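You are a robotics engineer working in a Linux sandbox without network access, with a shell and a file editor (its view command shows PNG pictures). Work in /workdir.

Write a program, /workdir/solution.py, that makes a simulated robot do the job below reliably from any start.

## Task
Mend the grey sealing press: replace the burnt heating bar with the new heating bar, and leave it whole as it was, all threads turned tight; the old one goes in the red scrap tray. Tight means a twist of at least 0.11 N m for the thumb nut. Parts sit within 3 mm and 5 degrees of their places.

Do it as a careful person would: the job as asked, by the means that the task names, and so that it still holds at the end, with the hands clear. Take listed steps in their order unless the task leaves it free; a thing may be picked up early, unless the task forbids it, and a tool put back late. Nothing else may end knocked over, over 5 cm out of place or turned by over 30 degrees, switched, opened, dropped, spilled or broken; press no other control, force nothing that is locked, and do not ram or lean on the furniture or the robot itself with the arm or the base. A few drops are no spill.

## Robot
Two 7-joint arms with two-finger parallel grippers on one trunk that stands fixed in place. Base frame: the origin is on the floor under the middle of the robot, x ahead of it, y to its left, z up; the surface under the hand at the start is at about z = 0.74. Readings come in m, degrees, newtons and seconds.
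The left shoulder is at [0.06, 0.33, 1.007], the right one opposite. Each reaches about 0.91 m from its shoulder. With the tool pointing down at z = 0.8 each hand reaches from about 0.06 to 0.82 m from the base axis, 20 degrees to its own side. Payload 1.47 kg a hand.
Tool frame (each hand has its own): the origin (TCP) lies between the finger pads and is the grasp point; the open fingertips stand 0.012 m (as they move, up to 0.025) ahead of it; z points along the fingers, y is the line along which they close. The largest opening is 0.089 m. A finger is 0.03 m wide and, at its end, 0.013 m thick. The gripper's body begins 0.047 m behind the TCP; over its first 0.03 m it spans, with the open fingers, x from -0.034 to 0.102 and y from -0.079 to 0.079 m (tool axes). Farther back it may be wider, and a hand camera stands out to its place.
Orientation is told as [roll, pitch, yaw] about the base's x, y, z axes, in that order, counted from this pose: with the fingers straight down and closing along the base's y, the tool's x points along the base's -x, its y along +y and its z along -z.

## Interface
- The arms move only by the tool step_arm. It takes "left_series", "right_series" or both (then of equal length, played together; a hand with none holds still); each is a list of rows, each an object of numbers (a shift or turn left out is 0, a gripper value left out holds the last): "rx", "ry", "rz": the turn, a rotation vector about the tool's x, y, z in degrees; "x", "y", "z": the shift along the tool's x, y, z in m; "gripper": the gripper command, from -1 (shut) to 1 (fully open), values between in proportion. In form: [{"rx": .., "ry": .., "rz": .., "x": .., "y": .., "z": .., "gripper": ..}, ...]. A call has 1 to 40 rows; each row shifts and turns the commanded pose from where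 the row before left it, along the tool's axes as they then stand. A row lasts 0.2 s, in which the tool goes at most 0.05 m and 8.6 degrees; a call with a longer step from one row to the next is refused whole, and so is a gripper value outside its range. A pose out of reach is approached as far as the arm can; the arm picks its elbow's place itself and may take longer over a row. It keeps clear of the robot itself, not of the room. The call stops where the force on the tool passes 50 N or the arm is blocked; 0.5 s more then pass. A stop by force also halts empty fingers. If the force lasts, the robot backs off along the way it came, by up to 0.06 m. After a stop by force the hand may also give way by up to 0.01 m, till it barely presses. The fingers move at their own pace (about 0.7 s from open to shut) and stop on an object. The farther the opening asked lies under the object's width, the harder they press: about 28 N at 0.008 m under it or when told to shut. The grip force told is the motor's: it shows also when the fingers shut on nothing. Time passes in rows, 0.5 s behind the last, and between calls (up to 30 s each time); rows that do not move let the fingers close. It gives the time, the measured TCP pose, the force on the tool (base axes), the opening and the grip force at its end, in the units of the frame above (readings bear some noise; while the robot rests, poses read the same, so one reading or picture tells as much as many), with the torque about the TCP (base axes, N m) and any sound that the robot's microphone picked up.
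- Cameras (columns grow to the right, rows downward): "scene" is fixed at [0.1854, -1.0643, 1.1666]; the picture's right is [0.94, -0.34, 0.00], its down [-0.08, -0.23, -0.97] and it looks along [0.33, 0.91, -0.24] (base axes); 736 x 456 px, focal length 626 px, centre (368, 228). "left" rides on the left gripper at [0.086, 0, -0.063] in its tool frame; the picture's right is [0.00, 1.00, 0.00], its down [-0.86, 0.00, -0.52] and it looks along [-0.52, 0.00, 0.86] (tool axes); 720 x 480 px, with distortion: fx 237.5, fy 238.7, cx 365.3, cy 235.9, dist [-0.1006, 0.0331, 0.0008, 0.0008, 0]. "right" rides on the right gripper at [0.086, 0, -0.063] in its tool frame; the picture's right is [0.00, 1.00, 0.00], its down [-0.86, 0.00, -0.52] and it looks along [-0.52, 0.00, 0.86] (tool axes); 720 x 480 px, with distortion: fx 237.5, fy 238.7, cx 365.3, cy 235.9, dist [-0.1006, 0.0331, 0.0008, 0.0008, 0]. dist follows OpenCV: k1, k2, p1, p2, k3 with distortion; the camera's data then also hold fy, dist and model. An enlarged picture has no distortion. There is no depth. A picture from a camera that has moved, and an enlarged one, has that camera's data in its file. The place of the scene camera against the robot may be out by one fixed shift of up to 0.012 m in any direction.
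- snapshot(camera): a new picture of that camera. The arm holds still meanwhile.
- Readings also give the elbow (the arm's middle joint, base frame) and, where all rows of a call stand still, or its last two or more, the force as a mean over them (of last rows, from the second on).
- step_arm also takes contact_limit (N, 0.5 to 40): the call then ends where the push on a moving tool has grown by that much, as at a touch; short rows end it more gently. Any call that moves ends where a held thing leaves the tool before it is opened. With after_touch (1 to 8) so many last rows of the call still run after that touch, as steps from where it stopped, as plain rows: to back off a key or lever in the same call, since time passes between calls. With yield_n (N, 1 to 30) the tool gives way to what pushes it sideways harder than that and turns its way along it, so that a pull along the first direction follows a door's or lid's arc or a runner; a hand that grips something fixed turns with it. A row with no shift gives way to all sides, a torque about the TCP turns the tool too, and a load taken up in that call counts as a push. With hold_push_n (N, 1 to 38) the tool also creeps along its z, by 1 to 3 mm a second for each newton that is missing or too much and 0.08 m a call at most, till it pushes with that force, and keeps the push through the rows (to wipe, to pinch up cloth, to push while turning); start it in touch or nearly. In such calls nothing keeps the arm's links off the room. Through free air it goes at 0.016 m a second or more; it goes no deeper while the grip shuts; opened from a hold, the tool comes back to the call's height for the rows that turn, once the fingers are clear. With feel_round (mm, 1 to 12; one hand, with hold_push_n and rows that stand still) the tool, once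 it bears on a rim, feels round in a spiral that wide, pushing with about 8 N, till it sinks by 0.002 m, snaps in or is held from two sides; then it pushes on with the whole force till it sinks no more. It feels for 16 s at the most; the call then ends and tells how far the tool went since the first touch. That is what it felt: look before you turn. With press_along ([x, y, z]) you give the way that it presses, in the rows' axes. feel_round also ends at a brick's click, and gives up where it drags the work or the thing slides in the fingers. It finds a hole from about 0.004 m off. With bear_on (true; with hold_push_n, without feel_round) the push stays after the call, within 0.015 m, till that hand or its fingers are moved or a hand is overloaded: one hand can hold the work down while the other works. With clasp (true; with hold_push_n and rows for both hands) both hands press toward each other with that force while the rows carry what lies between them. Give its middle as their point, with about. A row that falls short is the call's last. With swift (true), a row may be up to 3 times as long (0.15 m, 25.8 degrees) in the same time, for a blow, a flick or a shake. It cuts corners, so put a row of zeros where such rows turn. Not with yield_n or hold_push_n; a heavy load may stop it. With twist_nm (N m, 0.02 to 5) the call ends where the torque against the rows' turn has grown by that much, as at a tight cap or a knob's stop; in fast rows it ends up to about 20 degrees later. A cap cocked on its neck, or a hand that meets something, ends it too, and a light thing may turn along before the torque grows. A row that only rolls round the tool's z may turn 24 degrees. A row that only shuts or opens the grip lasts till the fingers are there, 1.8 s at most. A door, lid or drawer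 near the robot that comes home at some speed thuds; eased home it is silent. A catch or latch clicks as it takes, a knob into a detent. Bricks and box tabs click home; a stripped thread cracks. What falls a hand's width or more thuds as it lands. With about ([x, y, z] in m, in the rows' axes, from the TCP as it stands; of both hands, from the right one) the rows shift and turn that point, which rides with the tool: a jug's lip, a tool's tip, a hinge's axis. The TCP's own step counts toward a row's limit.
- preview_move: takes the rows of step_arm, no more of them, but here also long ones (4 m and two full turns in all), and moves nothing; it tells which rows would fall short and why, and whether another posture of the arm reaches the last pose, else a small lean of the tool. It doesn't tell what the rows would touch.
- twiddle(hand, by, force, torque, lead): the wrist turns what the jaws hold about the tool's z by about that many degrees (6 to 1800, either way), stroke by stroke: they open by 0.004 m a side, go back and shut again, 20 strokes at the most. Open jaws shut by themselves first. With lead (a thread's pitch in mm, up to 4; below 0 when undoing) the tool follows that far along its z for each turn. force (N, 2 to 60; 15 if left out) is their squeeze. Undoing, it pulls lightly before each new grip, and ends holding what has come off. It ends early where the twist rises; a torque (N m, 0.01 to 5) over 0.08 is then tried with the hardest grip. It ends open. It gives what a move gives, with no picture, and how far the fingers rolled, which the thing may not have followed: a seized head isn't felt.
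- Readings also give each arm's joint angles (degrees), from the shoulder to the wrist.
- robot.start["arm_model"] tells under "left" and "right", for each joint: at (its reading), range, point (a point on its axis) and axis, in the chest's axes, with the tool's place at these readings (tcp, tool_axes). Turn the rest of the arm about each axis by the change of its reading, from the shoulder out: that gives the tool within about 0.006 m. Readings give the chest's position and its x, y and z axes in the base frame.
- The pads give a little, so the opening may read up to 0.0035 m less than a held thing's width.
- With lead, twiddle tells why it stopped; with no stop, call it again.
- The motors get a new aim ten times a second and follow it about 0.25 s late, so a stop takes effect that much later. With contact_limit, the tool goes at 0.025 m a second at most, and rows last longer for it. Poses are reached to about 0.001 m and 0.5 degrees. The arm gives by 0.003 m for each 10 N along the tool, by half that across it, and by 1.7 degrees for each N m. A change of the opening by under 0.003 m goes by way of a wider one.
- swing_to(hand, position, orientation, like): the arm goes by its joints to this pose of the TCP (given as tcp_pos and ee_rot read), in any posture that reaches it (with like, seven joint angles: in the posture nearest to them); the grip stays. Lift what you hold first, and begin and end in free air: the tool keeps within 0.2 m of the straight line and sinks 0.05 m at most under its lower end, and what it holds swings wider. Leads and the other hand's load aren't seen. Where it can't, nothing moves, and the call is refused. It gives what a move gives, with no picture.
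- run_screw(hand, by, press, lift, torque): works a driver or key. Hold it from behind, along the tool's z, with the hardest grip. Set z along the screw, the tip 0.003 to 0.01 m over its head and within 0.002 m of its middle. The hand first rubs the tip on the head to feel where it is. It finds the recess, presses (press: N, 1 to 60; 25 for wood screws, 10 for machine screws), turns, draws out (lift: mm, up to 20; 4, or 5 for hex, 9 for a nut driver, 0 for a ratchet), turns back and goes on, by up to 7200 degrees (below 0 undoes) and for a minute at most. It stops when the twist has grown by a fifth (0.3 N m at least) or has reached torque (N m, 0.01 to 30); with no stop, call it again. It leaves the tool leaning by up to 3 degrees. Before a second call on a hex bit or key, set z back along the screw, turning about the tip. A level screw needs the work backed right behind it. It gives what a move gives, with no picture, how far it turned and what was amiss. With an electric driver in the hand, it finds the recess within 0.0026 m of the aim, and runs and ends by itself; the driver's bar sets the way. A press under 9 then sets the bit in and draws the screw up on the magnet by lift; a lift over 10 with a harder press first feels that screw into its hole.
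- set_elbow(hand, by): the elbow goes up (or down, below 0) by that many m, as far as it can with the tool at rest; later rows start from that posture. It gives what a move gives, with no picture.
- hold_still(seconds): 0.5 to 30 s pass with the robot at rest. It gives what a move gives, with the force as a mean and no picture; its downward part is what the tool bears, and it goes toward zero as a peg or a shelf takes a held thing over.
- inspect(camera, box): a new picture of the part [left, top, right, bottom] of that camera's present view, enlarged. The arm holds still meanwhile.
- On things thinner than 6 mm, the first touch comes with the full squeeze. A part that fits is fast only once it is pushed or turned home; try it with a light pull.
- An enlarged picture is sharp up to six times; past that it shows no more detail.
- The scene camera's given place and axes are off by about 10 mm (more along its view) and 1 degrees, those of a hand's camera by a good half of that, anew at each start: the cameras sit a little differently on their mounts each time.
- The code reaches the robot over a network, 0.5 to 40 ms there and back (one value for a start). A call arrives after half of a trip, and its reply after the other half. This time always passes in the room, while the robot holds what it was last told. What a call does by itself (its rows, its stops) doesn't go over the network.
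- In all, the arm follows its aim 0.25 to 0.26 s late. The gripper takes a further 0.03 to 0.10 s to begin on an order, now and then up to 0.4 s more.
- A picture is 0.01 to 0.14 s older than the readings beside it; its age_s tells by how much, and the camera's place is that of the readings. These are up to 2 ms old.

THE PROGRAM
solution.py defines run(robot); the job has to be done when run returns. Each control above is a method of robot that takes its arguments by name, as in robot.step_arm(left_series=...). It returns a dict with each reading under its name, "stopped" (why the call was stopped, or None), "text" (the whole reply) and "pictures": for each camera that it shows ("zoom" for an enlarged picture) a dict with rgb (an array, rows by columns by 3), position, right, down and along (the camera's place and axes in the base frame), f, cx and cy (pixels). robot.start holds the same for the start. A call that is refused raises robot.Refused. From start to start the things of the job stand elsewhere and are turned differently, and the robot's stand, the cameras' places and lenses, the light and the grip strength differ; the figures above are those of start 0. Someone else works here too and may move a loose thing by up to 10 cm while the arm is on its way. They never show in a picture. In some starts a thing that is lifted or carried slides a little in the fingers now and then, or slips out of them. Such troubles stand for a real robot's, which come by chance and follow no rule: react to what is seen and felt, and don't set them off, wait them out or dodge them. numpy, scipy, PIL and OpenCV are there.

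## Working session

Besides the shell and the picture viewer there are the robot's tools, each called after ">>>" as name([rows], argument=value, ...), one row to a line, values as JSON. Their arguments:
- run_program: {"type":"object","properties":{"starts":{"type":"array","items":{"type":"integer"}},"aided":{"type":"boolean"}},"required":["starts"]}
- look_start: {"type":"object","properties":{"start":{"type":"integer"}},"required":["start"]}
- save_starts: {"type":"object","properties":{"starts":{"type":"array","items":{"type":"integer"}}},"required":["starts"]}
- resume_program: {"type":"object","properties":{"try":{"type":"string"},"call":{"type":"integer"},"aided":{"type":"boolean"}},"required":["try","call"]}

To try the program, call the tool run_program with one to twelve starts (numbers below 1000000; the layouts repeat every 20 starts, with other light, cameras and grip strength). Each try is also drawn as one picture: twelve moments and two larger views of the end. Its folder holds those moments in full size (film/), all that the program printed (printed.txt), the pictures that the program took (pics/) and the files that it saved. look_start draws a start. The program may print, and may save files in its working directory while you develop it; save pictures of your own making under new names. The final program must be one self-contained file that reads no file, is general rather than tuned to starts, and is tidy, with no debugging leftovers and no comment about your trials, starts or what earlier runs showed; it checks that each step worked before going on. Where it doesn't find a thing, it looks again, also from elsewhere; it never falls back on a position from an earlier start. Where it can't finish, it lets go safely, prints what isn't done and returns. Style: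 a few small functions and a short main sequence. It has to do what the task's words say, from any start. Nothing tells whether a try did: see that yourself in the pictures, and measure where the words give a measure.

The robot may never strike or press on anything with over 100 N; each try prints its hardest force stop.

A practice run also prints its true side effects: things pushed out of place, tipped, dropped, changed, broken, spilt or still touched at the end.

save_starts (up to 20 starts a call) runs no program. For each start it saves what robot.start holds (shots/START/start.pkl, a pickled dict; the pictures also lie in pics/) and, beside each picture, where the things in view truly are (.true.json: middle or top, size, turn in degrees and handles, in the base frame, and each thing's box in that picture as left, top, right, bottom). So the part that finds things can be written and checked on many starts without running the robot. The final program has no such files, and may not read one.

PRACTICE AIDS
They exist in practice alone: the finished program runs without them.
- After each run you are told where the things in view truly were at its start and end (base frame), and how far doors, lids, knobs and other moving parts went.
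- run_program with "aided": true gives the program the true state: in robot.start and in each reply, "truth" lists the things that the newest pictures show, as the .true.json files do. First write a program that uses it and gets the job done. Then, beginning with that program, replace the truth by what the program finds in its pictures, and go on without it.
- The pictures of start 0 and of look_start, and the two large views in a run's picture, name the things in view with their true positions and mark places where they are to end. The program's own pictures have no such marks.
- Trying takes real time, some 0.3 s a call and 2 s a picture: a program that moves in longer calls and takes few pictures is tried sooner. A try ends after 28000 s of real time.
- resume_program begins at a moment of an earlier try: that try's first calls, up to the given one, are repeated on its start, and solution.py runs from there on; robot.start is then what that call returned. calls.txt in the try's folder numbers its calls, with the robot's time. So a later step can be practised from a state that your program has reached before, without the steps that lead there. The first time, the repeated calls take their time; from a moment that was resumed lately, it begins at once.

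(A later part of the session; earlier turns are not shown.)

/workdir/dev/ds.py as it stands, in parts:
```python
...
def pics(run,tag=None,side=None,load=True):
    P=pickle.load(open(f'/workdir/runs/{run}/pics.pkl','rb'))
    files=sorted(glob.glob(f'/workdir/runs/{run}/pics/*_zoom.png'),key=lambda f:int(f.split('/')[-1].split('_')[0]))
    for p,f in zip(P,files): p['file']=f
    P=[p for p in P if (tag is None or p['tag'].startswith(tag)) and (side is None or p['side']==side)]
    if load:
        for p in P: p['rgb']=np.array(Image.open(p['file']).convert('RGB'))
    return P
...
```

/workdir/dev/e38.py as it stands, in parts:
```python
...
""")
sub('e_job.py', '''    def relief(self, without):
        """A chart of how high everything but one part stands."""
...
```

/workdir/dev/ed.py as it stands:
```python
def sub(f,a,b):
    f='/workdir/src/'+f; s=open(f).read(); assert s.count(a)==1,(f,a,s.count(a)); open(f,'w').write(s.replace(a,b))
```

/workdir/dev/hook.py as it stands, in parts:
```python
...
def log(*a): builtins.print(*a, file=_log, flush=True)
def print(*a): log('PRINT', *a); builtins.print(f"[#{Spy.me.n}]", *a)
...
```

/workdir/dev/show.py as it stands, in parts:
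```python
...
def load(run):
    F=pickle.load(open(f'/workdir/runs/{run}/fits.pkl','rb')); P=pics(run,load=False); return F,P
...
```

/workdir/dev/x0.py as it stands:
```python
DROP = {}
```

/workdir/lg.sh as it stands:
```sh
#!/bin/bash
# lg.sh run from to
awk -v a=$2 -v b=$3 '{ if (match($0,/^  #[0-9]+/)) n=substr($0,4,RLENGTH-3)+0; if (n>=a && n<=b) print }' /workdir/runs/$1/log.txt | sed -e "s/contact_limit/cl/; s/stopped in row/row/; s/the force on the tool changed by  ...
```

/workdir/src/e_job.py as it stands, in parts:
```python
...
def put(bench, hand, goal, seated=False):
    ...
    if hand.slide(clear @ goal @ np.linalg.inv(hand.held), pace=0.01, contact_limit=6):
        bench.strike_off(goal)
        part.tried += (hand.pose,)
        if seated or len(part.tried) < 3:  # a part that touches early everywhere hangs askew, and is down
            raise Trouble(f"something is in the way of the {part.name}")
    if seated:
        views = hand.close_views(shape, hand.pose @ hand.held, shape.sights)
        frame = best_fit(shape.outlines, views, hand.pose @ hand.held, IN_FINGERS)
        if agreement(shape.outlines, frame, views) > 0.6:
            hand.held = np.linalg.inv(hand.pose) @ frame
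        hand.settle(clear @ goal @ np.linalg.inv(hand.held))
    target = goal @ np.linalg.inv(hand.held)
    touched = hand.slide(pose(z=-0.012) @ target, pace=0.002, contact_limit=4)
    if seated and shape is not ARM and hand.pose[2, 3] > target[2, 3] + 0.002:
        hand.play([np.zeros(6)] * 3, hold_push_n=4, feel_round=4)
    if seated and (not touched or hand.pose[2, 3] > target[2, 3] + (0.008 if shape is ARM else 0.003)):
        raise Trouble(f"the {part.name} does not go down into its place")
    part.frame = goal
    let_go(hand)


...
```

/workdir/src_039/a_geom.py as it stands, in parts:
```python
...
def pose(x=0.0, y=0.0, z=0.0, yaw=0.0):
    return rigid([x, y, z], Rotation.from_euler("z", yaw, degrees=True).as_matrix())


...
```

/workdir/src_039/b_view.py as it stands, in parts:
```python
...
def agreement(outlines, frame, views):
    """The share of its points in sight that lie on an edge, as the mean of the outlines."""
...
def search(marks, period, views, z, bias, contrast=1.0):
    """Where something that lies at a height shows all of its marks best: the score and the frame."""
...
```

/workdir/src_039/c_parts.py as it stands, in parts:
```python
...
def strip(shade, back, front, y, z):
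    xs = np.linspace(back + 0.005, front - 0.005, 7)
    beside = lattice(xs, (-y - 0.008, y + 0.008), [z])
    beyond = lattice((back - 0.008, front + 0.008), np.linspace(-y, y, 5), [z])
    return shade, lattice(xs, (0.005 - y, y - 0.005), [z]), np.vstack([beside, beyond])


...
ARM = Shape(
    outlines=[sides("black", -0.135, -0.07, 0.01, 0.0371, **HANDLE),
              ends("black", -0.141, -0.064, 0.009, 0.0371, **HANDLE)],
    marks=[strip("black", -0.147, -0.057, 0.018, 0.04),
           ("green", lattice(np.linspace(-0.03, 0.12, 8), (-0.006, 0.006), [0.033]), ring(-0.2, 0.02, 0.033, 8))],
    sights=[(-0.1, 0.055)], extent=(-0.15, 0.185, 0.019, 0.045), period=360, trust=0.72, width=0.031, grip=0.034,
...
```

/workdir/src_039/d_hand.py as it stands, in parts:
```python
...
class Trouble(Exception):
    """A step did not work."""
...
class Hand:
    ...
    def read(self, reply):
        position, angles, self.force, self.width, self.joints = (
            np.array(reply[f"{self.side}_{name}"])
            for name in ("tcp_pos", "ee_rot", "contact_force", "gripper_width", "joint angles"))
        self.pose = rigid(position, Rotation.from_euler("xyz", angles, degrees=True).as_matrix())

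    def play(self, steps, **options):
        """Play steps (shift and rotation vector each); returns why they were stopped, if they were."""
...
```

```bash
cd /workdir; ./lg.sh 039_start412 425 500 230 | grep -v "^FIT.*loose"
```

```text
 #426 t=598.8 l 2 p=[0.4701 0.0735 0.8975] r=[0. 0. 89.7] F=[0.1 0.8 1.2] Tz=-0.06 w=0.0889 q=[4.6 8.1 28.2] 
FIT 90 COVER flat [469.3 102.1 740.] [0. 0. 89.8] moved [-0. -0. -0.] agree [1.0, 1.0] [([0.469, 0.102, 0.746], -90.0, 0)]
STEP pick #429 t=599.8 ['left', 'cloth cover [469.3 102.1 740.] [0. 0. 89.8]', '[469.3 102.1 767.5] [0. 0. 89.8]']
 #430 t=601.2 l 1 p=[0.4681 0.1024 0.8995] r=[0. 0.1 89.8] F=[0.5 0.4 -0.2] Tz=-0.03 w=0.0889 q=[2.5 4.6 27.1] 
 #431 t=602.3 l 1 g p=[0.4681 0.1023 0.8994] r=[0. 0. 89.8] F=[-1.1 0.7 0.3] Tz=0.03 w=0.0397 q=[2.5 4.6 27.1] 
 #432 t=607.3 l 11 {'cl': 10} p=[0.469 0.1009 0.793] r=[0. 0. 89.8] F=[0. 1. 0.] Tz=0.02 w=0.0397 q=[5.1 17.6 24.] 
 #433 t=608.1 l 1 p=[0.4692 0.1007 0.7931] r=[0. 0. 89.8] F=[-0.1 0.2 0.] Tz=-0.02 w=0.0397 q=[5.1 17.6 24.] 
 #434 t=608.8 l 1 p=[0.469 0.1018 0.7932] r=[0. 0.1 89.8] F=[1.2 0.3 0.5] Tz=-0.03 w=0.0397 q=[5. 17.5 24.] 
 #435 t=610.8 l 7 {'cl': 6} p=[0.469 0.1013 0.7682] r=[0. 0. 89.9] F=[-0.6 -0.7 -0.3] Tz=0.01 w=0.0397 q=[6.3 21.1 22.4] 
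 #436 t=611.7 l 1 g p=[0.469 0.1013 0.7683] r=[0. 0.1 89.9] F=[-0.2 0.5 0.1] Tz=-0.02 w=0.0245 q=[6.3 21.1 22.4] 
 #437 t=613.6 l 7 {'cl': 14} p=[0.4691 0.1022 0.7875] r=[0. 0. 89.9] F=[-0.1 0. -0.9] Tz=-0.02 w=0.0245 q=[5.2 18.3 23.7] 
STEP put #437 t=613.6 ['left', '[582.8 51.8 792.] [0. -0. 73.8]']
 #438 t=616.2 l 10 p=[0.5833 0.0508 0.8622] r=[-0.1 0.2 74.] F=[0.2 -0.3 -1.3] Tz=0.02 w=0.0245 q=[7.5 31.7 25.1] 
 #439 t=617.6 l 3 {'cl': 6} p=[0.5831 0.0526 0.8407] r=[-0.1 0.1 73.6] F=[0.1 -0.1 -1.2] Tz=0.0 w=0.0245 q=[7.6 33.3 24.5] 
FIT 91 COVER hand [583.3 53.2 811.5] [-0.1 -0.1 73.7] moved [0. -0. -1.1] agree [0.86, 0.0] [([0.575, 0.024, 0.819], -106.0, 0)]
FIT 92 COVER hand [583.3 53.2 811.5] [-0.1 -0.1 73.7] moved [0. -0. -1.1] agree [0.86, 0.0] [([0.575, 0.024, 0.819], -106.0, 0)]
FIT 93 COVER hand [582.2 53.1 798.] [-0.2 0.2 73.4] moved [-0.4 1. -14.6] agree [0.3, 0.5] [([0.575, 0.024, 0.819], -106.0, 0)]
 #443 t=619.6 l 1 p=[0.583 0.0525 0.8409] r=[-0.1 0.1 73.6] F=[-0.1 -0.8 -1.6] Tz=-0.03 w=0.0245 q=[7.6 33.3 24.6] 
 #444 t=620.4 l 1 p=[0.582 0.0516 0.8405] r=[-0.1 0.1 73.6] F=[-0.8 0.5 -1.3] Tz=0.0 w=0.0245 q=[7.7 33.2 24.6] 
 #445 t=621.1 l 1 p=[0.584 0.0509 0.8411] r=[0.2 -0.3 74.1] F=[0.2 0. -1.] Tz=0.02 w=0.0245 q=[8.2 33.8 24.3] 
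 #446 t=621.9 l 1 p=[0.5821 0.0497 0.8402] r=[-0.1 0. 74.1] F=[-0.1 -0.2 -0.3] Tz=0.02 w=0.0245 q=[8. 33.4 24.4] 
 #447 t=622.7 l 1 p=[0.582 0.0508 0.8409] r=[0.1 0.1 73.7] F=[0.8 0.1 -1.3] Tz=0.02 w=0.0245 q=[7.8 33.5 24.6] 
 #448 t=623.5 l 1 p=[0.5829 0.0513 0.8402] r=[0.1 0.2 73.7] F=[-0.7 0.2 -0.8] Tz=0.02 w=0.0245 q=[7.8 33.6 24.5] 
 #449 t=625.7 l 16 {'cl': 4} p=[0.5826 0.0513 0.8287] r=[0.1 -0.4 73.9] F=[-0.3 -0.5 -0.6] Tz=0.0 w=0.0245 q=[8.4 34.5 23.9] STOP row 8 (left hand): force
 #450 t=642.8 l 3 {'hold_push_n': 4, 'feel_round': 4} p=[0.5788 0.0467 0.8267] r=[-0.2 -0.1 73.2] F=[1.9 -3. 2.9] Tz=0.08 w=0.0245 q=[8.5 34.4 24.2] ['the left tool went since the first touch: [-0.0037, -0.0043, -0.0024]']
PRINT the cloth cover does not go down into its place; trying again
 #451 t=643.5 r 1 g p=[0.3617 -0.4517 1.0612] r=[-0.1 0.1 -59.9] F=[-0.5 0.6 -0.6] Tz=0.0 w=0.0889 q=[-29.1 -30.1 5.4] 
 #452 t=645.5 l 7 {'cl': 14} p=[0.5767 0.0481 0.8458] r=[0.2 0.2 72.9] F=[0.1 0.5 -0.7] Tz=-0.02 w=0.0245 q=[7.8 32.5 25.] 
STEP choose_parking #452 t=645.5 ['cloth cover [469.3 102.1 740.] [0. 0. 89.8]', '[579.1 47.5 818.4] [0. 0. 73.2]']
PARK [460. 94. 740.] [0. 0. 95.]
STEP put #452 t=645.5 ['left', '[460. 94. 740.] [0. 0. 95.]']
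 #453 t=649.4 l 11 p=[0.459 0.0957 0.7958] r=[0.5 0.3 94.8] F=[0.2 -0.4 -0.5] Tz=0.02 w=0.0245 q=[6. 16.3 24.1] 
 #454 t=650.3 l 1 {'cl': 6} p=[0.4593 0.0956 0.7864] r=[0.5 0.3 94.8] F=[0.1 -0.8 -0.5] Tz=-0.03 w=0.0245 q=[6.4 17.6 23.6] 
 #455 t=653.4 l 17 {'cl': 4} p=[0.4583 0.0951 0.7682] r=[0.5 0.9 94.9] F=[0.5 0.1 0.9] Tz=-0.01 w=0.0245 q=[6.9 20.2 22.7] STOP row 13 (left hand): force
 #456 t=654.3 l 1 g p=[0.4582 0.095 0.7681] r=[0.3 0.2 95.] F=[1. -0.5 -0.5] Tz=0.01 w=0.0365 q=[7.6 20.2 22.3] 
 #457 t=656.6 l 8 p=[0.4587 0.0929 0.899] r=[0.2 0.2 95.] F=[-0.7 0.3 -0.7] Tz=0.02 w=0.0365 q=[4.3 4. 26.7] 
 #458 t=657.8 l 1 g p=[0.4587 0.0928 0.8989] r=[0.3 0.2 95.] F=[-0.2 0. 0.5] Tz=-0.01 w=0.0889 q=[4.3 4. 26.7] 
 #459 t=658.5 l 1 g p=[0.4587 0.0929 0.8989] r=[0.3 0.2 95.] F=[0.2 -0.5 0.6] Tz=-0.04 w=0.0889 q=[4.3 4. 26.7] 
STEP move #459 t=658.5 ['cloth cover [460. 94. 740.] [0. 0. 95.]']
 #460 t=659.4 l 2 p=[0.4039 0.0583 0.8992] r=[-0.2 -1. 95.] F=[0.9 0.3 0.] Tz=-0.02 w=0.0889 q=[8.3 -0.8 30.3] 
 #464 t=661.5 l 2 p=[0.4635 0.0611 0.9004] r=[0. -0.5 94.9] F=[-0.5 -0.8 -0.9] Tz=0.01 w=0.0889 q=[6.8 8.3 28.] 
FIT 97 COVER flat [460.5 65.5 740.] [0. -0. 94.9] moved [-0.7 0.2 -0.] agree [1.0, 1.0] [([0.461, 0.065, 0.746], -85.0, 0)]
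 #468 t=664.1 l 3 p=[0.5179 0.0405 0.9018] r=[0.2 -0.5 73.8] F=[0.8 0.5 0.5] Tz=0.01 w=0.0889 q=[6.9 19.6 28.5] 
 #472 t=666.2 l 2 p=[0.5763 0.0253 0.8994] r=[0.3 -0.4 73.9] F=[-0.2 0. 0.8] Tz=-0.01 w=0.0889 q=[10.1 31.1 26.2] 
FIT 98 NEW_BAR flat [583. 51.5 792.] [0. -0. 73.8] moved [-0.3 -0.2 -0.] agree [0.95, 1.0] [([0.583, 0.052, 0.796], -106.0, 0)]
FIT 99 NEW_BAR flat [583. 51.5 792.] [0. -0. 73.8] moved [-0.3 -0.2 -0.] agree [0.95, 1.0] [([0.583, 0.052, 0.796], -106.0, 0)]
FIT 100 NEW_BAR flat [583. 51.5 792.] [0. -0. 73.8] moved [-0.3 -0.2 -0.] agree [0.95, 1.0] [([0.583, 0.052, 0.796], -106.0, 0)]
FIT 101 NEW_BAR flat [583. 51.5 792.] [0. 0. 73.8] moved [0. -0. -0.] agree [0.95, 1.0] [([0.583, 0.052, 0.796], -106.0, 0)]
 #476 t=669.3 l 5 p=[0.4026 0.0326 0.8984] r=[-0.2 -0.3 95.] F=[0.2 -0.4 -0.2] Tz=-0.02 w=0.0889 q=[10.6 2.1 30.7] 
 #480 t=671.4 l 2 p=[0.4633 0.0369 0.8994] r=[-0.1 0. 94.9] F=[0.1 0.3 -0.4] Tz=0.0 w=0.0889 q=[9.1 10.8 28.1] 
FIT 105 COVER flat [460.5 65.8 740.] [0. 0. 94.9] moved [-0.2 0.1 -0.] agree [1.0, 1.0] [([0.461, 0.065, 0.746], -85.0, 0)]
STEP pick #483 t=672.5 ['left', 'cloth cover [460.5 65.8 740.] [0. 0. 94.9]', '[460.5 65.8 767.5] [0. 0. 94.9]']
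 #484 t=673.6 l 1 p=[0.4604 0.066 0.9003] r=[-0.3 0.2 94.8] F=[0.5 0.5 0.5] Tz=0.02 w=0.0889 q=[6.7 6.7 27.4] 
 #485 t=674.8 l 1 g p=[0.4605 0.0662 0.9004] r=[-0.3 0.1 94.9] F=[-0.5 0.1 -0.1] Tz=-0.03 w=0.0391 q=[6.7 6.7 27.4] 
 #486 t=679.6 l 11 {'cl': 10} p=[0.4597 0.0691 0.7916] r=[-0.1 0.1 94.9] F=[0.3 0.6 0.6] Tz=0.01 w=0.0391 q=[9.3 19.1 23.9] 
 #487 t=680.3 l 1 p=[0.4597 0.0691 0.7917] r=[-0.2 0.1 94.9] F=[1.2 0.5 -0.7] Tz=-0.02 w=0.0391 q=[9.3 19.1 23.9] 
 #488 t=681.1 l 1 p=[0.4608 0.0672 0.7915] r=[-0.1 0. 94.9] F=[-0.4 0.1 0.7] Tz=-0.02 w=0.0391 q=[9.5 19.4 23.9] 
 #489 t=681.8 l 1 p=[0.4609 0.0646 0.7923] r=[0.3 -0.1 94.9] F=[0. 0.5 0.2] Tz=0.0 w=0.0391 q=[9.6 19.7 24.] 
 #490 t=682.6 l 1 p=[0.4598 0.0648 0.7926] r=[0.3 -0.1 94.9] F=[-0.1 -0.1 -0.4] Tz=-0.03 w=0.0391 q=[9.6 19.6 24.1] 
 #491 t=684.5 l 7 {'cl': 6} p=[0.4596 0.0647 0.7684] r=[0.3 -0.1 94.9] F=[0.5 -0.6 0.4] Tz=0.0 w=0.0391 q=[10.7 22.9 22.5] 
 #492 t=685.4 l 1 g p=[0.4595 0.0647 0.7686] r=[0.3 -0.1 94.9] F=[0.2 0.1 0.9] Tz=-0.06 w=0.0249 q=[10.7 22.8 22.6] 
 #493 t=687.4 l 7 {'cl': 14} p=[0.4597 0.0654 0.7892] r=[0.3 -0.1 94.9] F=[-0.4 0.3 -1.8] Tz=0.02 w=0.0249 q=[9.7 20. 23.9] 
STEP put #493 t=687.4 ['left', '[582.8 51.8 792.] [0. -0. 73.8]']
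 #494 t=689.9 l 10 p=[0.5817 0.0477 0.8631] r=[-0.1 -0.2 74.1] F=[0.2 0. -0.4] Tz=-0.02 w=0.0249 q=[8. 31.8 25.1] 
 #495 t=692.1 l 3 {'cl': 6} p=[0.5822 0.0488 0.8417] r=[0.2 0. 73.8] F=[0.1 0. -0.1] Tz=0.0 w=0.0249 q=[8. 33.7 24.7] 
FIT 106 COVER hand [582.2 49.4 813.] [0.1 -0.4 73.9] moved [-0.4 0. -0.2] agree [1.0, 1.0] [([0.582, 0.049, 0.82], -106.0, 0)]
FIT 107 COVER hand [582.2 49.4 813.] [0.1 -0.4 73.9] moved [-0.4 0. -0.2] agree [1.0, 1.0] [([0.582, 0.049, 0.82], -106.0, 0)]
FIT 108 COVER hand [582.2 49.4 813.] [0.1 -0.4 73.9] moved [-0.4 0. -0.2] agree [1.0, 1.0] [([0.582, 0.049, 0.82], -106.0, 0)]
 #499 t=694.1 l 1 p=[0.5821 0.0487 0.8417] r=[0.1 0. 73.8] F=[-1.3 0.3 -1.2] Tz=-0.01 w=0.0249 q=[8. 33.6 24.7] 
 #500 t=694.8 l 1 p=[0.5829 0.0507 0.8414] r=[0.1 0.7 73.8] F=[-1.1 0.3 -0.8] Tz=-0.01 w=0.0249 q=[7.3 33.5 25.] 
```

```bash
cd /workdir; cat dev/m1.py | head -30; python - <<'E'
import glob,re,collections
rows=collections.defaultdict(list)
for f in sorted(glob.glob('runs/0[23]*/log.txt')):
    run=f.split('/')[1]
    if int(run[:3])<28: continue
    L=[l for l in open(f) if ' hand [' in l and l.startswith('FIT')]
    for i in range(0,len(L)-2,3):
        best=max(L[i:i+3], key=lambda l: sum(eval(re.search(r'agree (\[[^\]]*\])',l).group(1))))
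        a=eval(re.search(r'agree (\[[^\]]*\])',best).group(1)); m=sum(a)/len(a)
        rows[best.split()[2]].append((m,run,best.strip()))
for k,v in rows.items():
    v.sort(); print(k,len(v))
    for m,run,l in v[:7]: print('   %.2f'%m,run,re.sub(' +',' ',l)[:220])
E
```

```text
import pickle,os,numpy as np,re
for run in sorted(os.listdir('/workdir/runs')):
    f=f'/workdir/runs/{run}/pics.pkl'
    if not os.path.exists(f) or int(run[:3])<17: continue
    try: P=pickle.load(open(f,'rb'))
    except Exception: continue
    last={}
    steps=[(int(m.group(2)),m.group(1),m.group(3)[:40]) for m in re.finditer(r'STEP (\w+) #(\d+) t=\S+ (.*)',open(f'/workdir/runs/{run}/log.txt').read())]
    for p in P:
        for t in p.get('truth') or []:
            if t['name'] in ('red scrap tray','card rest','grey press body','cone carrier') and 'centre' in t:
                c=np.array(t['centre'])
                if t['name'] in last and np.linalg.norm(c-last[t['name']][0])>0.02:
                    n0=last[t['name']][1]
                    print(run,t['name'],last[t['name']][0],'->',c,t['yaw'],'calls',n0,p['n'],[(s[1],s[2][:28]) for s in steps if n0-10<=s[0]<=p['n']][-3:])
                last[t['name']]=(c,p['n'])
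NEW_BAR 40
   0.86 036_start299 FIT 121 NEW_BAR hand [598.6 3.6 809.7] [ -0. 0. 106.] moved [ 0.3 -0. 0. ] agree [1.0, 0.72] [([0.599, 0.003, 0.815], -74.0, 1)]
   0.98 031_start226 FIT 105 NEW_BAR hand [611.8 43.7 812.6] [-0.1 -0.1 87.2] moved [-0.3 0. -0.2] agree [0.97, 1.0] [([0.612, 0.044, 0.818], -93.0, 0)]
   0.98 031_start229 FIT 104 NEW_BAR hand [635.6 -17.4 811.5] [ -0.1 -0.1 108.2] moved [ 0.2 -0. -0.5] agree [0.97, 1.0] [([0.636, -0.017, 0.817], -72.0, 0)]
   0.98 031_start247 FIT 120 NEW_BAR hand [558. -4.4 810.2] [-0. -0.1 88.2] moved [ 0.2 -0. -0.5] agree [0.97, 1.0] [([0.558, -0.004, 0.815], -92.0, 0)]
   0.98 036_start288 FIT 99 NEW_BAR hand [602.6 57.6 813.6] [ 0.1 -0.1 105.3] moved [-0. -0. -0.2] agree [0.97, 1.0] [([0.603, 0.058, 0.818], -75.0, 0)]
   0.98 036_start296 FIT 97 NEW_BAR hand [562.8 -98.9 812. ] [ -0.1 -0.1 107.4] moved [-0.3 0. -0.6] agree [1.0, 0.97] [([0.563, -0.099, 0.817], -73.0, 0)]
   0.98 039_start401 FIT 72 NEW_BAR hand [545.1 83.4 811.7] [ -0.1 -0.1 102.9] moved [ 0.6 -0. -0.6] agree [0.97, 1.0] [([0.545, 0.083, 0.817], -77.0, 0)]
COVER 35
   0.43 039_start412 FIT 91 COVER hand [583.3 53.2 811.5] [-0.1 -0.1 73.7] moved [ 0. -0. -1.1] agree [0.86, 0.0] [([0.575, 0.024, 0.819], -106.0, 0)]
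   0.86 030_start228 FIT 131 COVER hand [602.7 55.2 815.9] [ -0.1 -0.7 105.2] moved [0.6 0.5 3.5] agree [0.76, 0.96] [([0.603, 0.055, 0.819], -75.0, 0)]
   0.86 030_start228 FIT 152 COVER hand [602.9 56.1 814.5] [ -0. -0.8 105.3] moved [0.4 0.5 3. ] agree [0.76, 0.96] [([0.604, 0.055, 0.818], -75.0, 0)]
   1.00 028_start209 FIT 54 COVER hand [635.1 -17.8 811.4] [ -0. 0.4 108. ] moved [-0.2 -0. -0.2] agree [1.0, 1.0] [([0.635, -0.018, 0.818], -72.0, 0)]
   1.00 028_start210 FIT 47 COVER hand [545.2 -31. 812.5] [-0.1 -0. 91.5] moved [-0.2 -0.1 -0.3] agree [1.0, 1.0] [([0.545, -0.031, 0.819], -88.0, 0)]
   1.00 028_start211 FIT 46 COVER hand [ 585.3 -101.5 812.2] [ 0. -0.1 106.4] moved [ 0.3 -0. -0. ] agree [1.0, 1.0] [([0.585, -0.102, 0.818], -74.0, 0)]
   1.00 028_start215 FIT 46 COVER hand [535.4 49.8 812.3] [-0.1 0.1 81.9] moved [-0.4 -0. -0.3] agree [1.0, 1.0] [([0.535, 0.05, 0.819], -98.0, 0)]
ARM 43
   0.72 031_start241 FIT 268 ARM hand [543.6 83.1 838.5] [ -0.2 0.1 103.2] moved [ 0.4 -0.1 -1. ] agree [0.44, 1.0] [([0.545, 0.082, 0.798], -77.0, 0), ([0.54, 0.097, 0.862], -77.0, 0)]
   0.94 039_start402 FIT 154 ARM hand [611.5 -70.6 840.5] [ 0.1 -0.1 74.7] moved [-0.2 0. -0.3] agree [0.87, 1.0] [([0.612, -0.071, 0.798], -105.0, 0), ([0.616, -0.056, 0.863], -105.0, 0)]
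   0.94 031_start247 FIT 204 ARM hand [560.1 -3.7 839. ] [ 0.1 -0. 88.3] moved [ 0.2 -0. 0. ] agree [0.88, 1.0] [([0.559, -0.004, 0.798], -92.0, 0), ([0.561, 0.011, 0.862], -92.0, 0)]
   0.94 032_start243 FIT 94 ARM hand [618.5 -60.7 838.5] [-0.1 0. 91.6] moved [ 0.1 0.1 -0.4] agree [0.88, 1.0] [([0.619, -0.061, 0.798], -88.0, 0), ([0.618, -0.046, 0.862], -88.0, 0)]
   0.94 032_start245 FIT 95 ARM hand [620.9 90.8 838.3] [ -0.2 0.2 105.2] moved [ 0.2 0. -0. ] agree [0.88, 1.0] [([0.62, 0.091, 0.798], -75.0, 0), ([0.617, 0.105, 0.862], -75.0, 1)]
   0.94 033_start257 FIT 278 ARM hand [627.3 -57. 841.1] [ 0.1 -0. 92.4] moved [-0.9 -0.3 1. ] agree [0.88, 1.0] [([0.624, -0.055, 0.798], -87.0, 0), ([0.626, -0.041, 0.863], -88.0, 0)]
   0.96 032_start244 FIT 92 ARM hand [617.4 14.1 837.5] [-0.2 -0. 92.2] moved [ 0.1 0. -0.2] agree [0.91, 1.0] [([0.616, 0.012, 0.798], -88.0, 0), ([0.617, 0.029, 0.861], -88.0, 0)]
NUT 63
   0.85 035_start275 FIT 156 NUT hand [550.1 165.3 819.6] [ -0.1 0.1 -97.7] moved [ 0.2 -0. -0.2] agree [0.85] [([0.55, 0.165, 0.828], 57.0, 0), ([0.52, -0.065, 0.803], -97.0, 0)]
   1.00 031_start226 FIT 143 NUT hand [605.1 -70.7 819.4] [ 0.1 0.1 -2.9] moved [ 0. -0.1 -0.1] agree [1.0] [([0.45, 0.093, 0.748], -88.0, 0), ([0.605, -0.071, 0.827], -36.0, 0)]
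   1.00 031_start226 FIT 166 NUT hand [616.4 159. 821. ] [-0.1 0.1 96.8] moved [-0.2 0.1 0.1] agree [1.0] [([0.616, 0.159, 0.829], -85.0, 0), ([0.605, -0.072, 0.803], -60.0, 0)]
   1.00 031_start228 FIT 199 NUT hand [633.3 -56.2 819.8] [ 0.1 -0.1 -35.1] moved [-0.1 0. -0.1] agree [1.0] [([0.391, 0.154, 0.748], -27.0, 0), ([0.633, -0.056, 0.828], -47.0, 0)]
   1.00 031_start228 FIT 222 NUT hand [574.4 166.9 820.2] [ -0. 0.1 135. ] moved [-0. 0. 0.2] agree [1.0] [([0.574, 0.167, 0.828], -28.0, 0), ([0.633, -0.056, 0.803], -71.0, 0)]
   1.00 031_start229 FIT 142 NUT hand [ 671.2 -127.7 819.4] [ -0.1 0.1 -91.7] moved [ 0.2 0.1 -0.1] agree [1.0] [([0.395, 0.144, 0.748], -22.0, 0), ([0.671, -0.128, 0.828], -106.0, 0)]
   1.00 031_start229 FIT 165 NUT hand [598.9 93.2 818.8] [ 0.1 0.2 148.1] moved [-0.1 0. -1.3] agree [1.0] [([0.599, 0.093, 0.827], -15.0, 0), ([0.671, -0.129, 0.803], -130.0, 0)]
```

```bash
cd /workdir; cat > dev/m2.py <<'E'
import pickle,os,numpy as np,re,sys
for run in sorted(os.listdir('/workdir/runs')):
    f=f'/workdir/runs/{run}/pics.pkl'
    if not os.path.exists(f) or not run.startswith(sys.argv[1]): continue
    P=pickle.load(open(f,'rb'))
    last={}
    steps=[(int(m.group(2)),m.group(1),m.group(3)[:40]) for m in re.finditer(r'STEP (\w+) #(\d+) t=\S+ (.*)',open(f'/workdir/runs/{run}/log.txt').read())]
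    for p in P:
        for t in p.get('truth') or []:
            if t['name'] in ('red scrap tray','card rest','grey press body','cone carrier') and 'centre' in t:
                c=np.array(t['centre'])
                if t['name'] in last and np.linalg.norm(c-last[t['name']][0])>0.0019:
                    n0=last[t['name']][1]
                    print(run,t['name'],last[t['name']][0],'->',c,t['yaw'],'calls',n0,p['n'],[(s[0],s[1],s[2][:28]) for s in steps if n0-10<=s[0]<=p['n']][-3:])
                last[t['name']]=(c,p['n'])
E
python dev/m2.py 039; for r in runs/039*; do echo $r $(grep -c feel_round $r/log.txt) $(grep -o "'twist_nm': 0.19" $r/log.txt | wc -l) $(grep -c "twist_nm': 0.12" $r/log.txt); done
```

```text
039_start405 grey press body [0.61  0.11  0.789] -> [0.608 0.11  0.789] -75.0 calls 386 400 [(381, 'put', "['left', '[619.5  91.2 792. ")]
039_start412 grey press body [0.586 0.072 0.789] -> [0.584 0.072 0.789] -106.0 calls 179 272 [(172, 'move', "['thumb nut [617.2 162.9 795"), (179, 'pick', "['left', 'thumb nut [617.  1"), (263, 'put', "['left', '[522. 146. 740.] [")]
039_start417 card rest [0.393 0.101 0.746] -> [0.392 0.099 0.746] -84.0 calls 477 490 [(477, 'pick', "['right', 'cloth cover [441."), (487, 'move', "['cloth cover [441.8 167.6 7")]
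039_start418 card rest [0.392 0.204 0.746] -> [0.39  0.203 0.746] -67.0 calls 369 380 [(369, 'pick', "['left', 'new heating bar [3"), (376, 'put', "['left', '[568.9 -28.2 792. ")]
039_start418 grey press body [ 0.572 -0.008  0.789] -> [ 0.567 -0.01   0.789] -110.0 calls 537 549 [(533, 'put', "['right', '[ 531.9 -138.2  8")]
runs/039_start401 0 4 34
runs/039_start402 2 2 34
runs/039_start404 0 4 34
runs/039_start405 2 2 34
runs/039_start407 0 2 34
runs/039_start409 1 3 34
runs/039_start410 1 3 34
runs/039_start412 3 2 34
runs/039_start413 1 4 34
runs/039_start416 1 2 34
runs/039_start417 1 2 34
runs/039_start418 1 4 34
```

```bash
cd /workdir; grep -h -B1 feel_round runs/039*/log.txt | sed -e "s/contact_limit/cl/; s/stopped in row/row/; s/the force on the tool changed by as much as was asked.*/force/; s/  */ /g; s/\[ /[/g; s/ \]/]/g" | cut -c1-250; ./lg.sh 039_start418 533 552 240
```

```text
 #402 t=585.4 l 16 {'cl': 4} p=[0.6128 -0.0701 0.824] r=[-0.2 0. 74.7] F=[-0.2 0.1 0.] Tz=0.1 w=0.0141 q=[29.9 52.3 10.3] STOP row 10 (left hand): force
 #403 t=587.9 l 3 {'hold_push_n': 4, 'feel_round': 4} p=[0.6123 -0.0697 0.8189] r=[-0.2 -0.1 74.4] F=[0.5 0.9 -0.4] Tz=-0.01 w=0.0141 q=[29.9 52.5 10.3] STOP row 3 (left hand): it sank and bears again, or is held from two sides; the comm ['the left t
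--
 #659 t=944.6 l 17 {'cl': 4} p=[0.644 0.0411 0.8352] r=[-0.1 -0.1 84.4] F=[-0.1 0.5 0.] Tz=0.0 w=0.0226 q=[15.4 44.5 16.1] STOP row 12 (left hand): force
 #660 t=950.8 l 3 {'hold_push_n': 4, 'feel_round': 4} p=[0.642 0.0418 0.8313] r=[0. 0.2 84.5] F=[1.1 -1. -0.6] Tz=0.01 w=0.0226 q=[15. 44.2 16.2] STOP row 3 (left hand): it sank and bears again, or is held from two sides; the comm ['the left tool wen
--
 #393 t=562.0 l 16 {'cl': 4} p=[0.6194 0.0911 0.823] r=[0.2 -0.1 105.5] F=[-0.1 0.7 -0.8] Tz=-0.02 w=0.0138 q=[18.1 35.7 6.2] STOP row 10 (left hand): force
 #394 t=579.9 l 3 {'hold_push_n': 4, 'feel_round': 4} p=[0.6163 0.092 0.8184] r=[-1.1 0.6 106.2] F=[-1. -0.3 4.2] Tz=-0.36 w=0.0142 q=[17.7 34.6 6.7] ['the left tool went since the first touch: [-0.0033, 0.0007, -0.0007]']
--
 #496 t=681.9 r 17 {'cl': 4} p=[0.6483 -0.0201 0.8355] r=[-0.1 0. -84.8] F=[-1.1 -0.5 1.1] Tz=0.0 w=0.0223 q=[11.6 49.6 25.8] STOP row 11 (right hand): force
 #497 t=688.9 r 3 {'hold_push_n': 4, 'feel_round': 4} p=[0.6461 -0.0213 0.8315] r=[0. 0.1 -84.2] F=[0.5 -1.2 0.7] Tz=0.01 w=0.0223 q=[11.2 49.1 25.8] STOP row 3 (right hand): it sank and bears again, or is held from two sides; the com ['the right too
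--
 #628 t=852.2 l 16 {'cl': 4} p=[0.5983 0.0899 0.8358] r=[0.1 0.1 83.1] F=[0. -0.4 0.2] Tz=0.0 w=0.0229 q=[13.5 31.5 12.5] STOP row 10 (left hand): force
 #629 t=859.5 l 3 {'hold_push_n': 4, 'feel_round': 4} p=[0.5991 0.0912 0.8315] r=[0.6 0. 83.] F=[-0.2 0.5 -0.1] Tz=0.02 w=0.0229 q=[13.4 32.3 12.5] STOP row 3 (left hand): it sank and bears again, or is held from two sides; the comm ['the left tool w
--
 #487 t=662.4 r 16 {'cl': 4} p=[0.5511 -0.145 0.8346] r=[-0.1 -0.2 -73.2] F=[0. -0.2 0.9] Tz=-0.02 w=0.0222 q=[-3.5 22. 25.9] STOP row 10 (right hand): force
 #488 t=670.0 r 3 {'hold_push_n': 4, 'feel_round': 4} p=[0.5482 -0.1451 0.8304] r=[-0.5 -0.1 -73.4] F=[0. -0.6 0.] Tz=-0.04 w=0.0222 q=[-3.4 22.3 25.8] STOP row 3 (right hand): it sank and bears again, or is held from two sides; the com ['the right t
--
 #393 t=573.7 l 17 {'cl': 4} p=[0.5835 0.0513 0.8242] r=[0.1 0. 73.7] F=[-0.1 0.1 -0.1] Tz=-0.03 w=0.014 q=[8. 35.1 24.2] STOP row 11 (left hand): force
 #394 t=576.5 l 3 {'hold_push_n': 4, 'feel_round': 4} p=[0.583 0.0517 0.8188] r=[-0.1 0.3 74.] F=[0.4 1.2 -0.5] Tz=0.03 w=0.014 q=[7.9 35.3 24.1] STOP row 3 (left hand): it sank and bears again, or is held from two sides; the comm ['the left tool wen
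--
 #449 t=625.7 l 16 {'cl': 4} p=[0.5826 0.0513 0.8287] r=[0.1 -0.4 73.9] F=[-0.3 -0.5 -0.6] Tz=0.0 w=0.0245 q=[8.4 34.5 23.9] STOP row 8 (left hand): force
 #450 t=642.8 l 3 {'hold_push_n': 4, 'feel_round': 4} p=[0.5788 0.0467 0.8267] r=[-0.2 -0.1 73.2] F=[1.9 -3. 2.9] Tz=0.08 w=0.0245 q=[8.5 34.4 24.2] ['the left tool went since the first touch: [-0.0037, -0.0043, -0.0024]']
--
 #692 t=977.3 l 16 {'cl': 4} p=[0.6154 0.1632 0.8356] r=[0.1 0.4 108.9] F=[0.5 -0.1 0.] Tz=-0.02 w=0.0225 q=[-2.9 31.2 22.8] STOP row 10 (left hand): force
 #693 t=984.2 l 3 {'hold_push_n': 4, 'feel_round': 4} p=[0.6135 0.1619 0.8311] r=[-0.1 0.1 108.8] F=[0.9 -0.4 1.1] Tz=0.0 w=0.0225 q=[-2.5 31.2 22.6] STOP row 3 (left hand): it sank and bears again, or is held from two sides; the comm ['the left tool
--
 #659 t=949.6 l 17 {'cl': 4} p=[0.6353 0.0416 0.8345] r=[-0.2 -0.1 27.2] F=[0. -0.7 0.4] Tz=-0.02 w=0.0224 q=[-0.7 49.1 40.5] STOP row 11 (left hand): force
 #660 t=956.3 l 3 {'hold_push_n': 4, 'feel_round': 4} p=[0.6343 0.0409 0.8303] r=[-0.4 -0.1 26.7] F=[1.3 0.3 0.8] Tz=-0.01 w=0.0224 q=[-0.8 49.1 40.4] STOP row 3 (left hand): it sank and bears again, or is held from two sides; the comm ['the left too
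--
 #641 t=864.5 l 16 {'cl': 4} p=[0.5253 0.009 0.8346] r=[-0.1 -0.2 72.6] F=[-0.3 -0.3 -0.2] Tz=-0.06 w=0.0222 q=[20.2 27.7 16.4] STOP row 10 (left hand): force
 #642 t=871.7 l 3 {'hold_push_n': 4, 'feel_round': 4} p=[0.5262 0.0109 0.8302] r=[0.4 0. 71.9] F=[0.3 0.4 0.5] Tz=-0.06 w=0.0222 q=[19.7 28.4 16.7] STOP row 3 (left hand): it sank and bears again, or is held from two sides; the comm ['the left tool w
--
 #713 t=950.9 l 17 {'cl': 4} p=[0.6191 0.0599 0.8335] r=[-0.4 0. 82.6] F=[-0.1 -2. -0.1] Tz=0.03 w=0.0227 q=[15.2 37.6 13.7] STOP row 11 (left hand): force
 #714 t=955.0 l 3 {'hold_push_n': 4, 'feel_round': 4} p=[0.6176 0.06 0.8305] r=[-1. 0.2 82.6] F=[-0.8 0.4 0.7] Tz=0.03 w=0.0227 q=[15.1 37.1 13.7] STOP row 3 (left hand): it sank and bears again, or is held from two sides; the comm ['the left tool we
--
 #541 t=718.9 r 17 {'cl': 4} p=[0.5328 -0.1392 0.8347] r=[0.1 0. -73.8] F=[0.3 -0.3 -0.3] Tz=0.0 w=0.0227 q=[-22.2 25. 47.2] STOP row 11 (right hand): force
 #542 t=736.5 r 3 {'hold_push_n': 4, 'feel_round': 4} p=[0.5243 -0.1406 0.8309] r=[-0.5 0.3 -73.3] F=[-9.2 -3. 6.3] Tz=0.08 w=0.0227 q=[-22.4 24.2 47.1] ['the right tool went since the first touch: [-0.0083, -0.0015, -0.0008]']
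 #533 t=710.2 r 7 {'cl': 14} p=[0.5056 -0.2115 0.792] r=[-0.2 0.3 -74.7] F=[-0.3 -0.7 -0.2] Tz=-0.01 w=0.0227 q=[-31.1 21.9 45.9] 
STEP put #533 t=710.2 ['right', '[531.9 -138.2 800.] [0. 0. 71.4]']
 #534 t=712.3 r 8 p=[0.5323 -0.1386 0.8527] r=[0. -0.1 -73.3] F=[0.7 -0.5 -1.4] Tz=-0.02 w=0.0227 q=[-23.4 23.1 49.] 
 #535 t=713.0 r 1 {'cl': 6} p=[0.5321 -0.1385 0.853] r=[0. -0.1 -73.3] F=[-1.3 0.3 -0.8] Tz=0.01 w=0.0227 q=[-23.5 23. 49.] 
FIT 126 NUT hand [531.9 -137.8 821.2] [-0. -0.1 -88.3] moved [-0.2 -0. 0.3] agree [1.0] [([0.616, -0.179, 0.748], -56.0, 0), ([0.532, -0.138, 0.829], -134.0, 1)]
FIT 127 NUT hand [531.9 -137.8 821.2] [-0. -0.1 -88.3] moved [-0.2 -0. 0.3] agree [1.0] [([0.616, -0.179, 0.748], -56.0, 0), ([0.532, -0.138, 0.829], -134.0, 1)]
FIT 128 NUT hand [531.9 -137.8 821.2] [-0. -0.1 -88.3] moved [-0.2 -0. 0.3] agree [1.0] [([0.616, -0.179, 0.748], -56.0, 0), ([0.532, -0.138, 0.829], -134.0, 1)]
 #538 t=714.9 r 1 p=[0.5321 -0.1385 0.853] r=[0. -0.1 -73.3] F=[-0.3 0. -0.2] Tz=-0.02 w=0.0227 q=[-23.5 23. 49.] 
 #539 t=715.6 r 1 p=[0.5323 -0.1388 0.8524] r=[0. 0.4 -73.3] F=[-0.4 -0.8 -0.7] Tz=0.01 w=0.0227 q=[-23.8 23.2 49.1] 
 #540 t=716.3 r 1 p=[0.5326 -0.139 0.8522] r=[0.1 -0.1 -73.8] F=[0.7 0. -0.5] Tz=0.02 w=0.0227 q=[-23.4 23.1 48.8] 
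 #541 t=718.9 r 17 {'cl': 4} p=[0.5328 -0.1392 0.8347] r=[0.1 0. -73.8] F=[0.3 -0.3 -0.3] Tz=0.0 w=0.0227 q=[-22.2 25. 47.2] STOP row 11 (right hand): force
 #542 t=736.5 r 3 {'hold_push_n': 4, 'feel_round': 4} p=[0.5243 -0.1406 0.8309] r=[-0.5 0.3 -73.3] F=[-9.2 -3. 6.3] Tz=0.08 w=0.0227 q=[-22.4 24.2 47.1] ['the right tool went since the first touch: [-0.0083, -0.0015, -0.0008]']
 #543 t=737.8 r 1 g p=[0.5242 -0.1406 0.831] r=[-0.4 0.3 -73.3] F=[-0.6 0.1 -0.6] Tz=0.01 w=0.0349 q=[-22.4 24. 47.1] 
 #544 t=739.1 r 4 p=[0.5279 -0.139 0.8983] r=[0.1 0.4 -73.4] F=[2. -0.6 0.] Tz=0.0 w=0.0349 q=[-26.1 16.8 51.7] 
 #545 t=740.2 r 1 g p=[0.5278 -0.1387 0.8986] r=[0.1 0.4 -73.4] F=[0.3 -0.3 0.] Tz=0.01 w=0.089 q=[-26.1 16.8 51.7] 
 #546 t=742.8 r 10 p=[0.3596 -0.4478 1.056] r=[0.6 -0.1 -60.3] F=[0. 0.9 -1.3] Tz=0.0 w=0.089 q=[-41.5 -32.5 14.9] 
 #547 t=745.7 r 8 p=[0.4871 -0.2067 0.9] r=[0.7 0. -78.7] F=[-1. 0.3 0.4] Tz=-0.02 w=0.089 q=[-40.1 -0.8 56.1] 
 #550 t=747.7 r 2 p=[0.5459 -0.1927 0.9006] r=[0.1 -0.1 -78.6] F=[0.4 0.2 -0.5] Tz=-0.03 w=0.089 q=[-35.4 17.7 55.1] 
FIT 129 NUT loose [523.9 -139.5 799.1] [-0.1 -0.1 -88.6] moved [1.1 -8.1 -0.9] agree [0.86] [([0.616, -0.179, 0.748], -56.0, 0), ([0.524, -0.139, 0.808], -135.0, 0)]
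FIT 130 NUT loose [523.5 -139.3 800.2] [-0.1 -0.1 -88.6] moved [0.9 -8.5 0.2] agree [0.86] [([0.616, -0.179, 0.748], -56.0, 0), ([0.524, -0.139, 0.808], -135.0, 0)]
FIT 131 NUT loose [523.4 -139.3 800.2] [-0.1 -0.1 -88.6] moved [0.9 -8.5 0.2] agree [0.86] [([0.616, -0.179, 0.748], -56.0, 0), ([0.524, -0.139, 0.808], -135.0, 0)]
FIT 132 NUT flat [523.5 -139.3 800.] [-0. -0. -88.6] moved [-0.2 -0.4 0.] agree [0.86] [([0.616, -0.179, 0.748], -56.0, 0), ([0.524, -0.139, 0.808], -135.0, 0)]
STEP pick #552 t=748.7 ['right', 'thumb nut [523.5 -139.3 800.] [-0. -0. -88.6]', '[523.5 -139.3 831.5] [-0. -0. -73.6]']
```

```bash
cd /workdir/dev; python - <<'E'
from ed import sub
sub('e_job.py', """        if agreement(shape.outlines, frame, views) > 0.6:
            hand.held = np.linalg.inv(hand.pose) @ frame
""", """        if agreement(shape.outlines, frame, views) < 0.6:
            raise Trouble(f"the {part.name} has shifted in the fingers")
        hand.held = np.linalg.inv(hand.pose) @ frame
""")
sub('e_job.py', """    if seated and shape is not ARM and hand.pose[2, 3] > target[2, 3] + 0.002:
        hand.play([np.zeros(6)] * 3, hold_push_n=4, feel_round=4)
""", """    for feeling in ({}, {"feel_round": 4}):  # a light push first; if that is not enough, feel for the hole
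        if seated and shape is not ARM and hand.pose[2, 3] > target[2, 3] + 0.002:
            hand.play([np.zeros(6)] * 3, hold_push_n=4, **feeling)
""")
E
cd ..; ./xmk.sh dev/x0.py
```

```text
1508 solution.py
```

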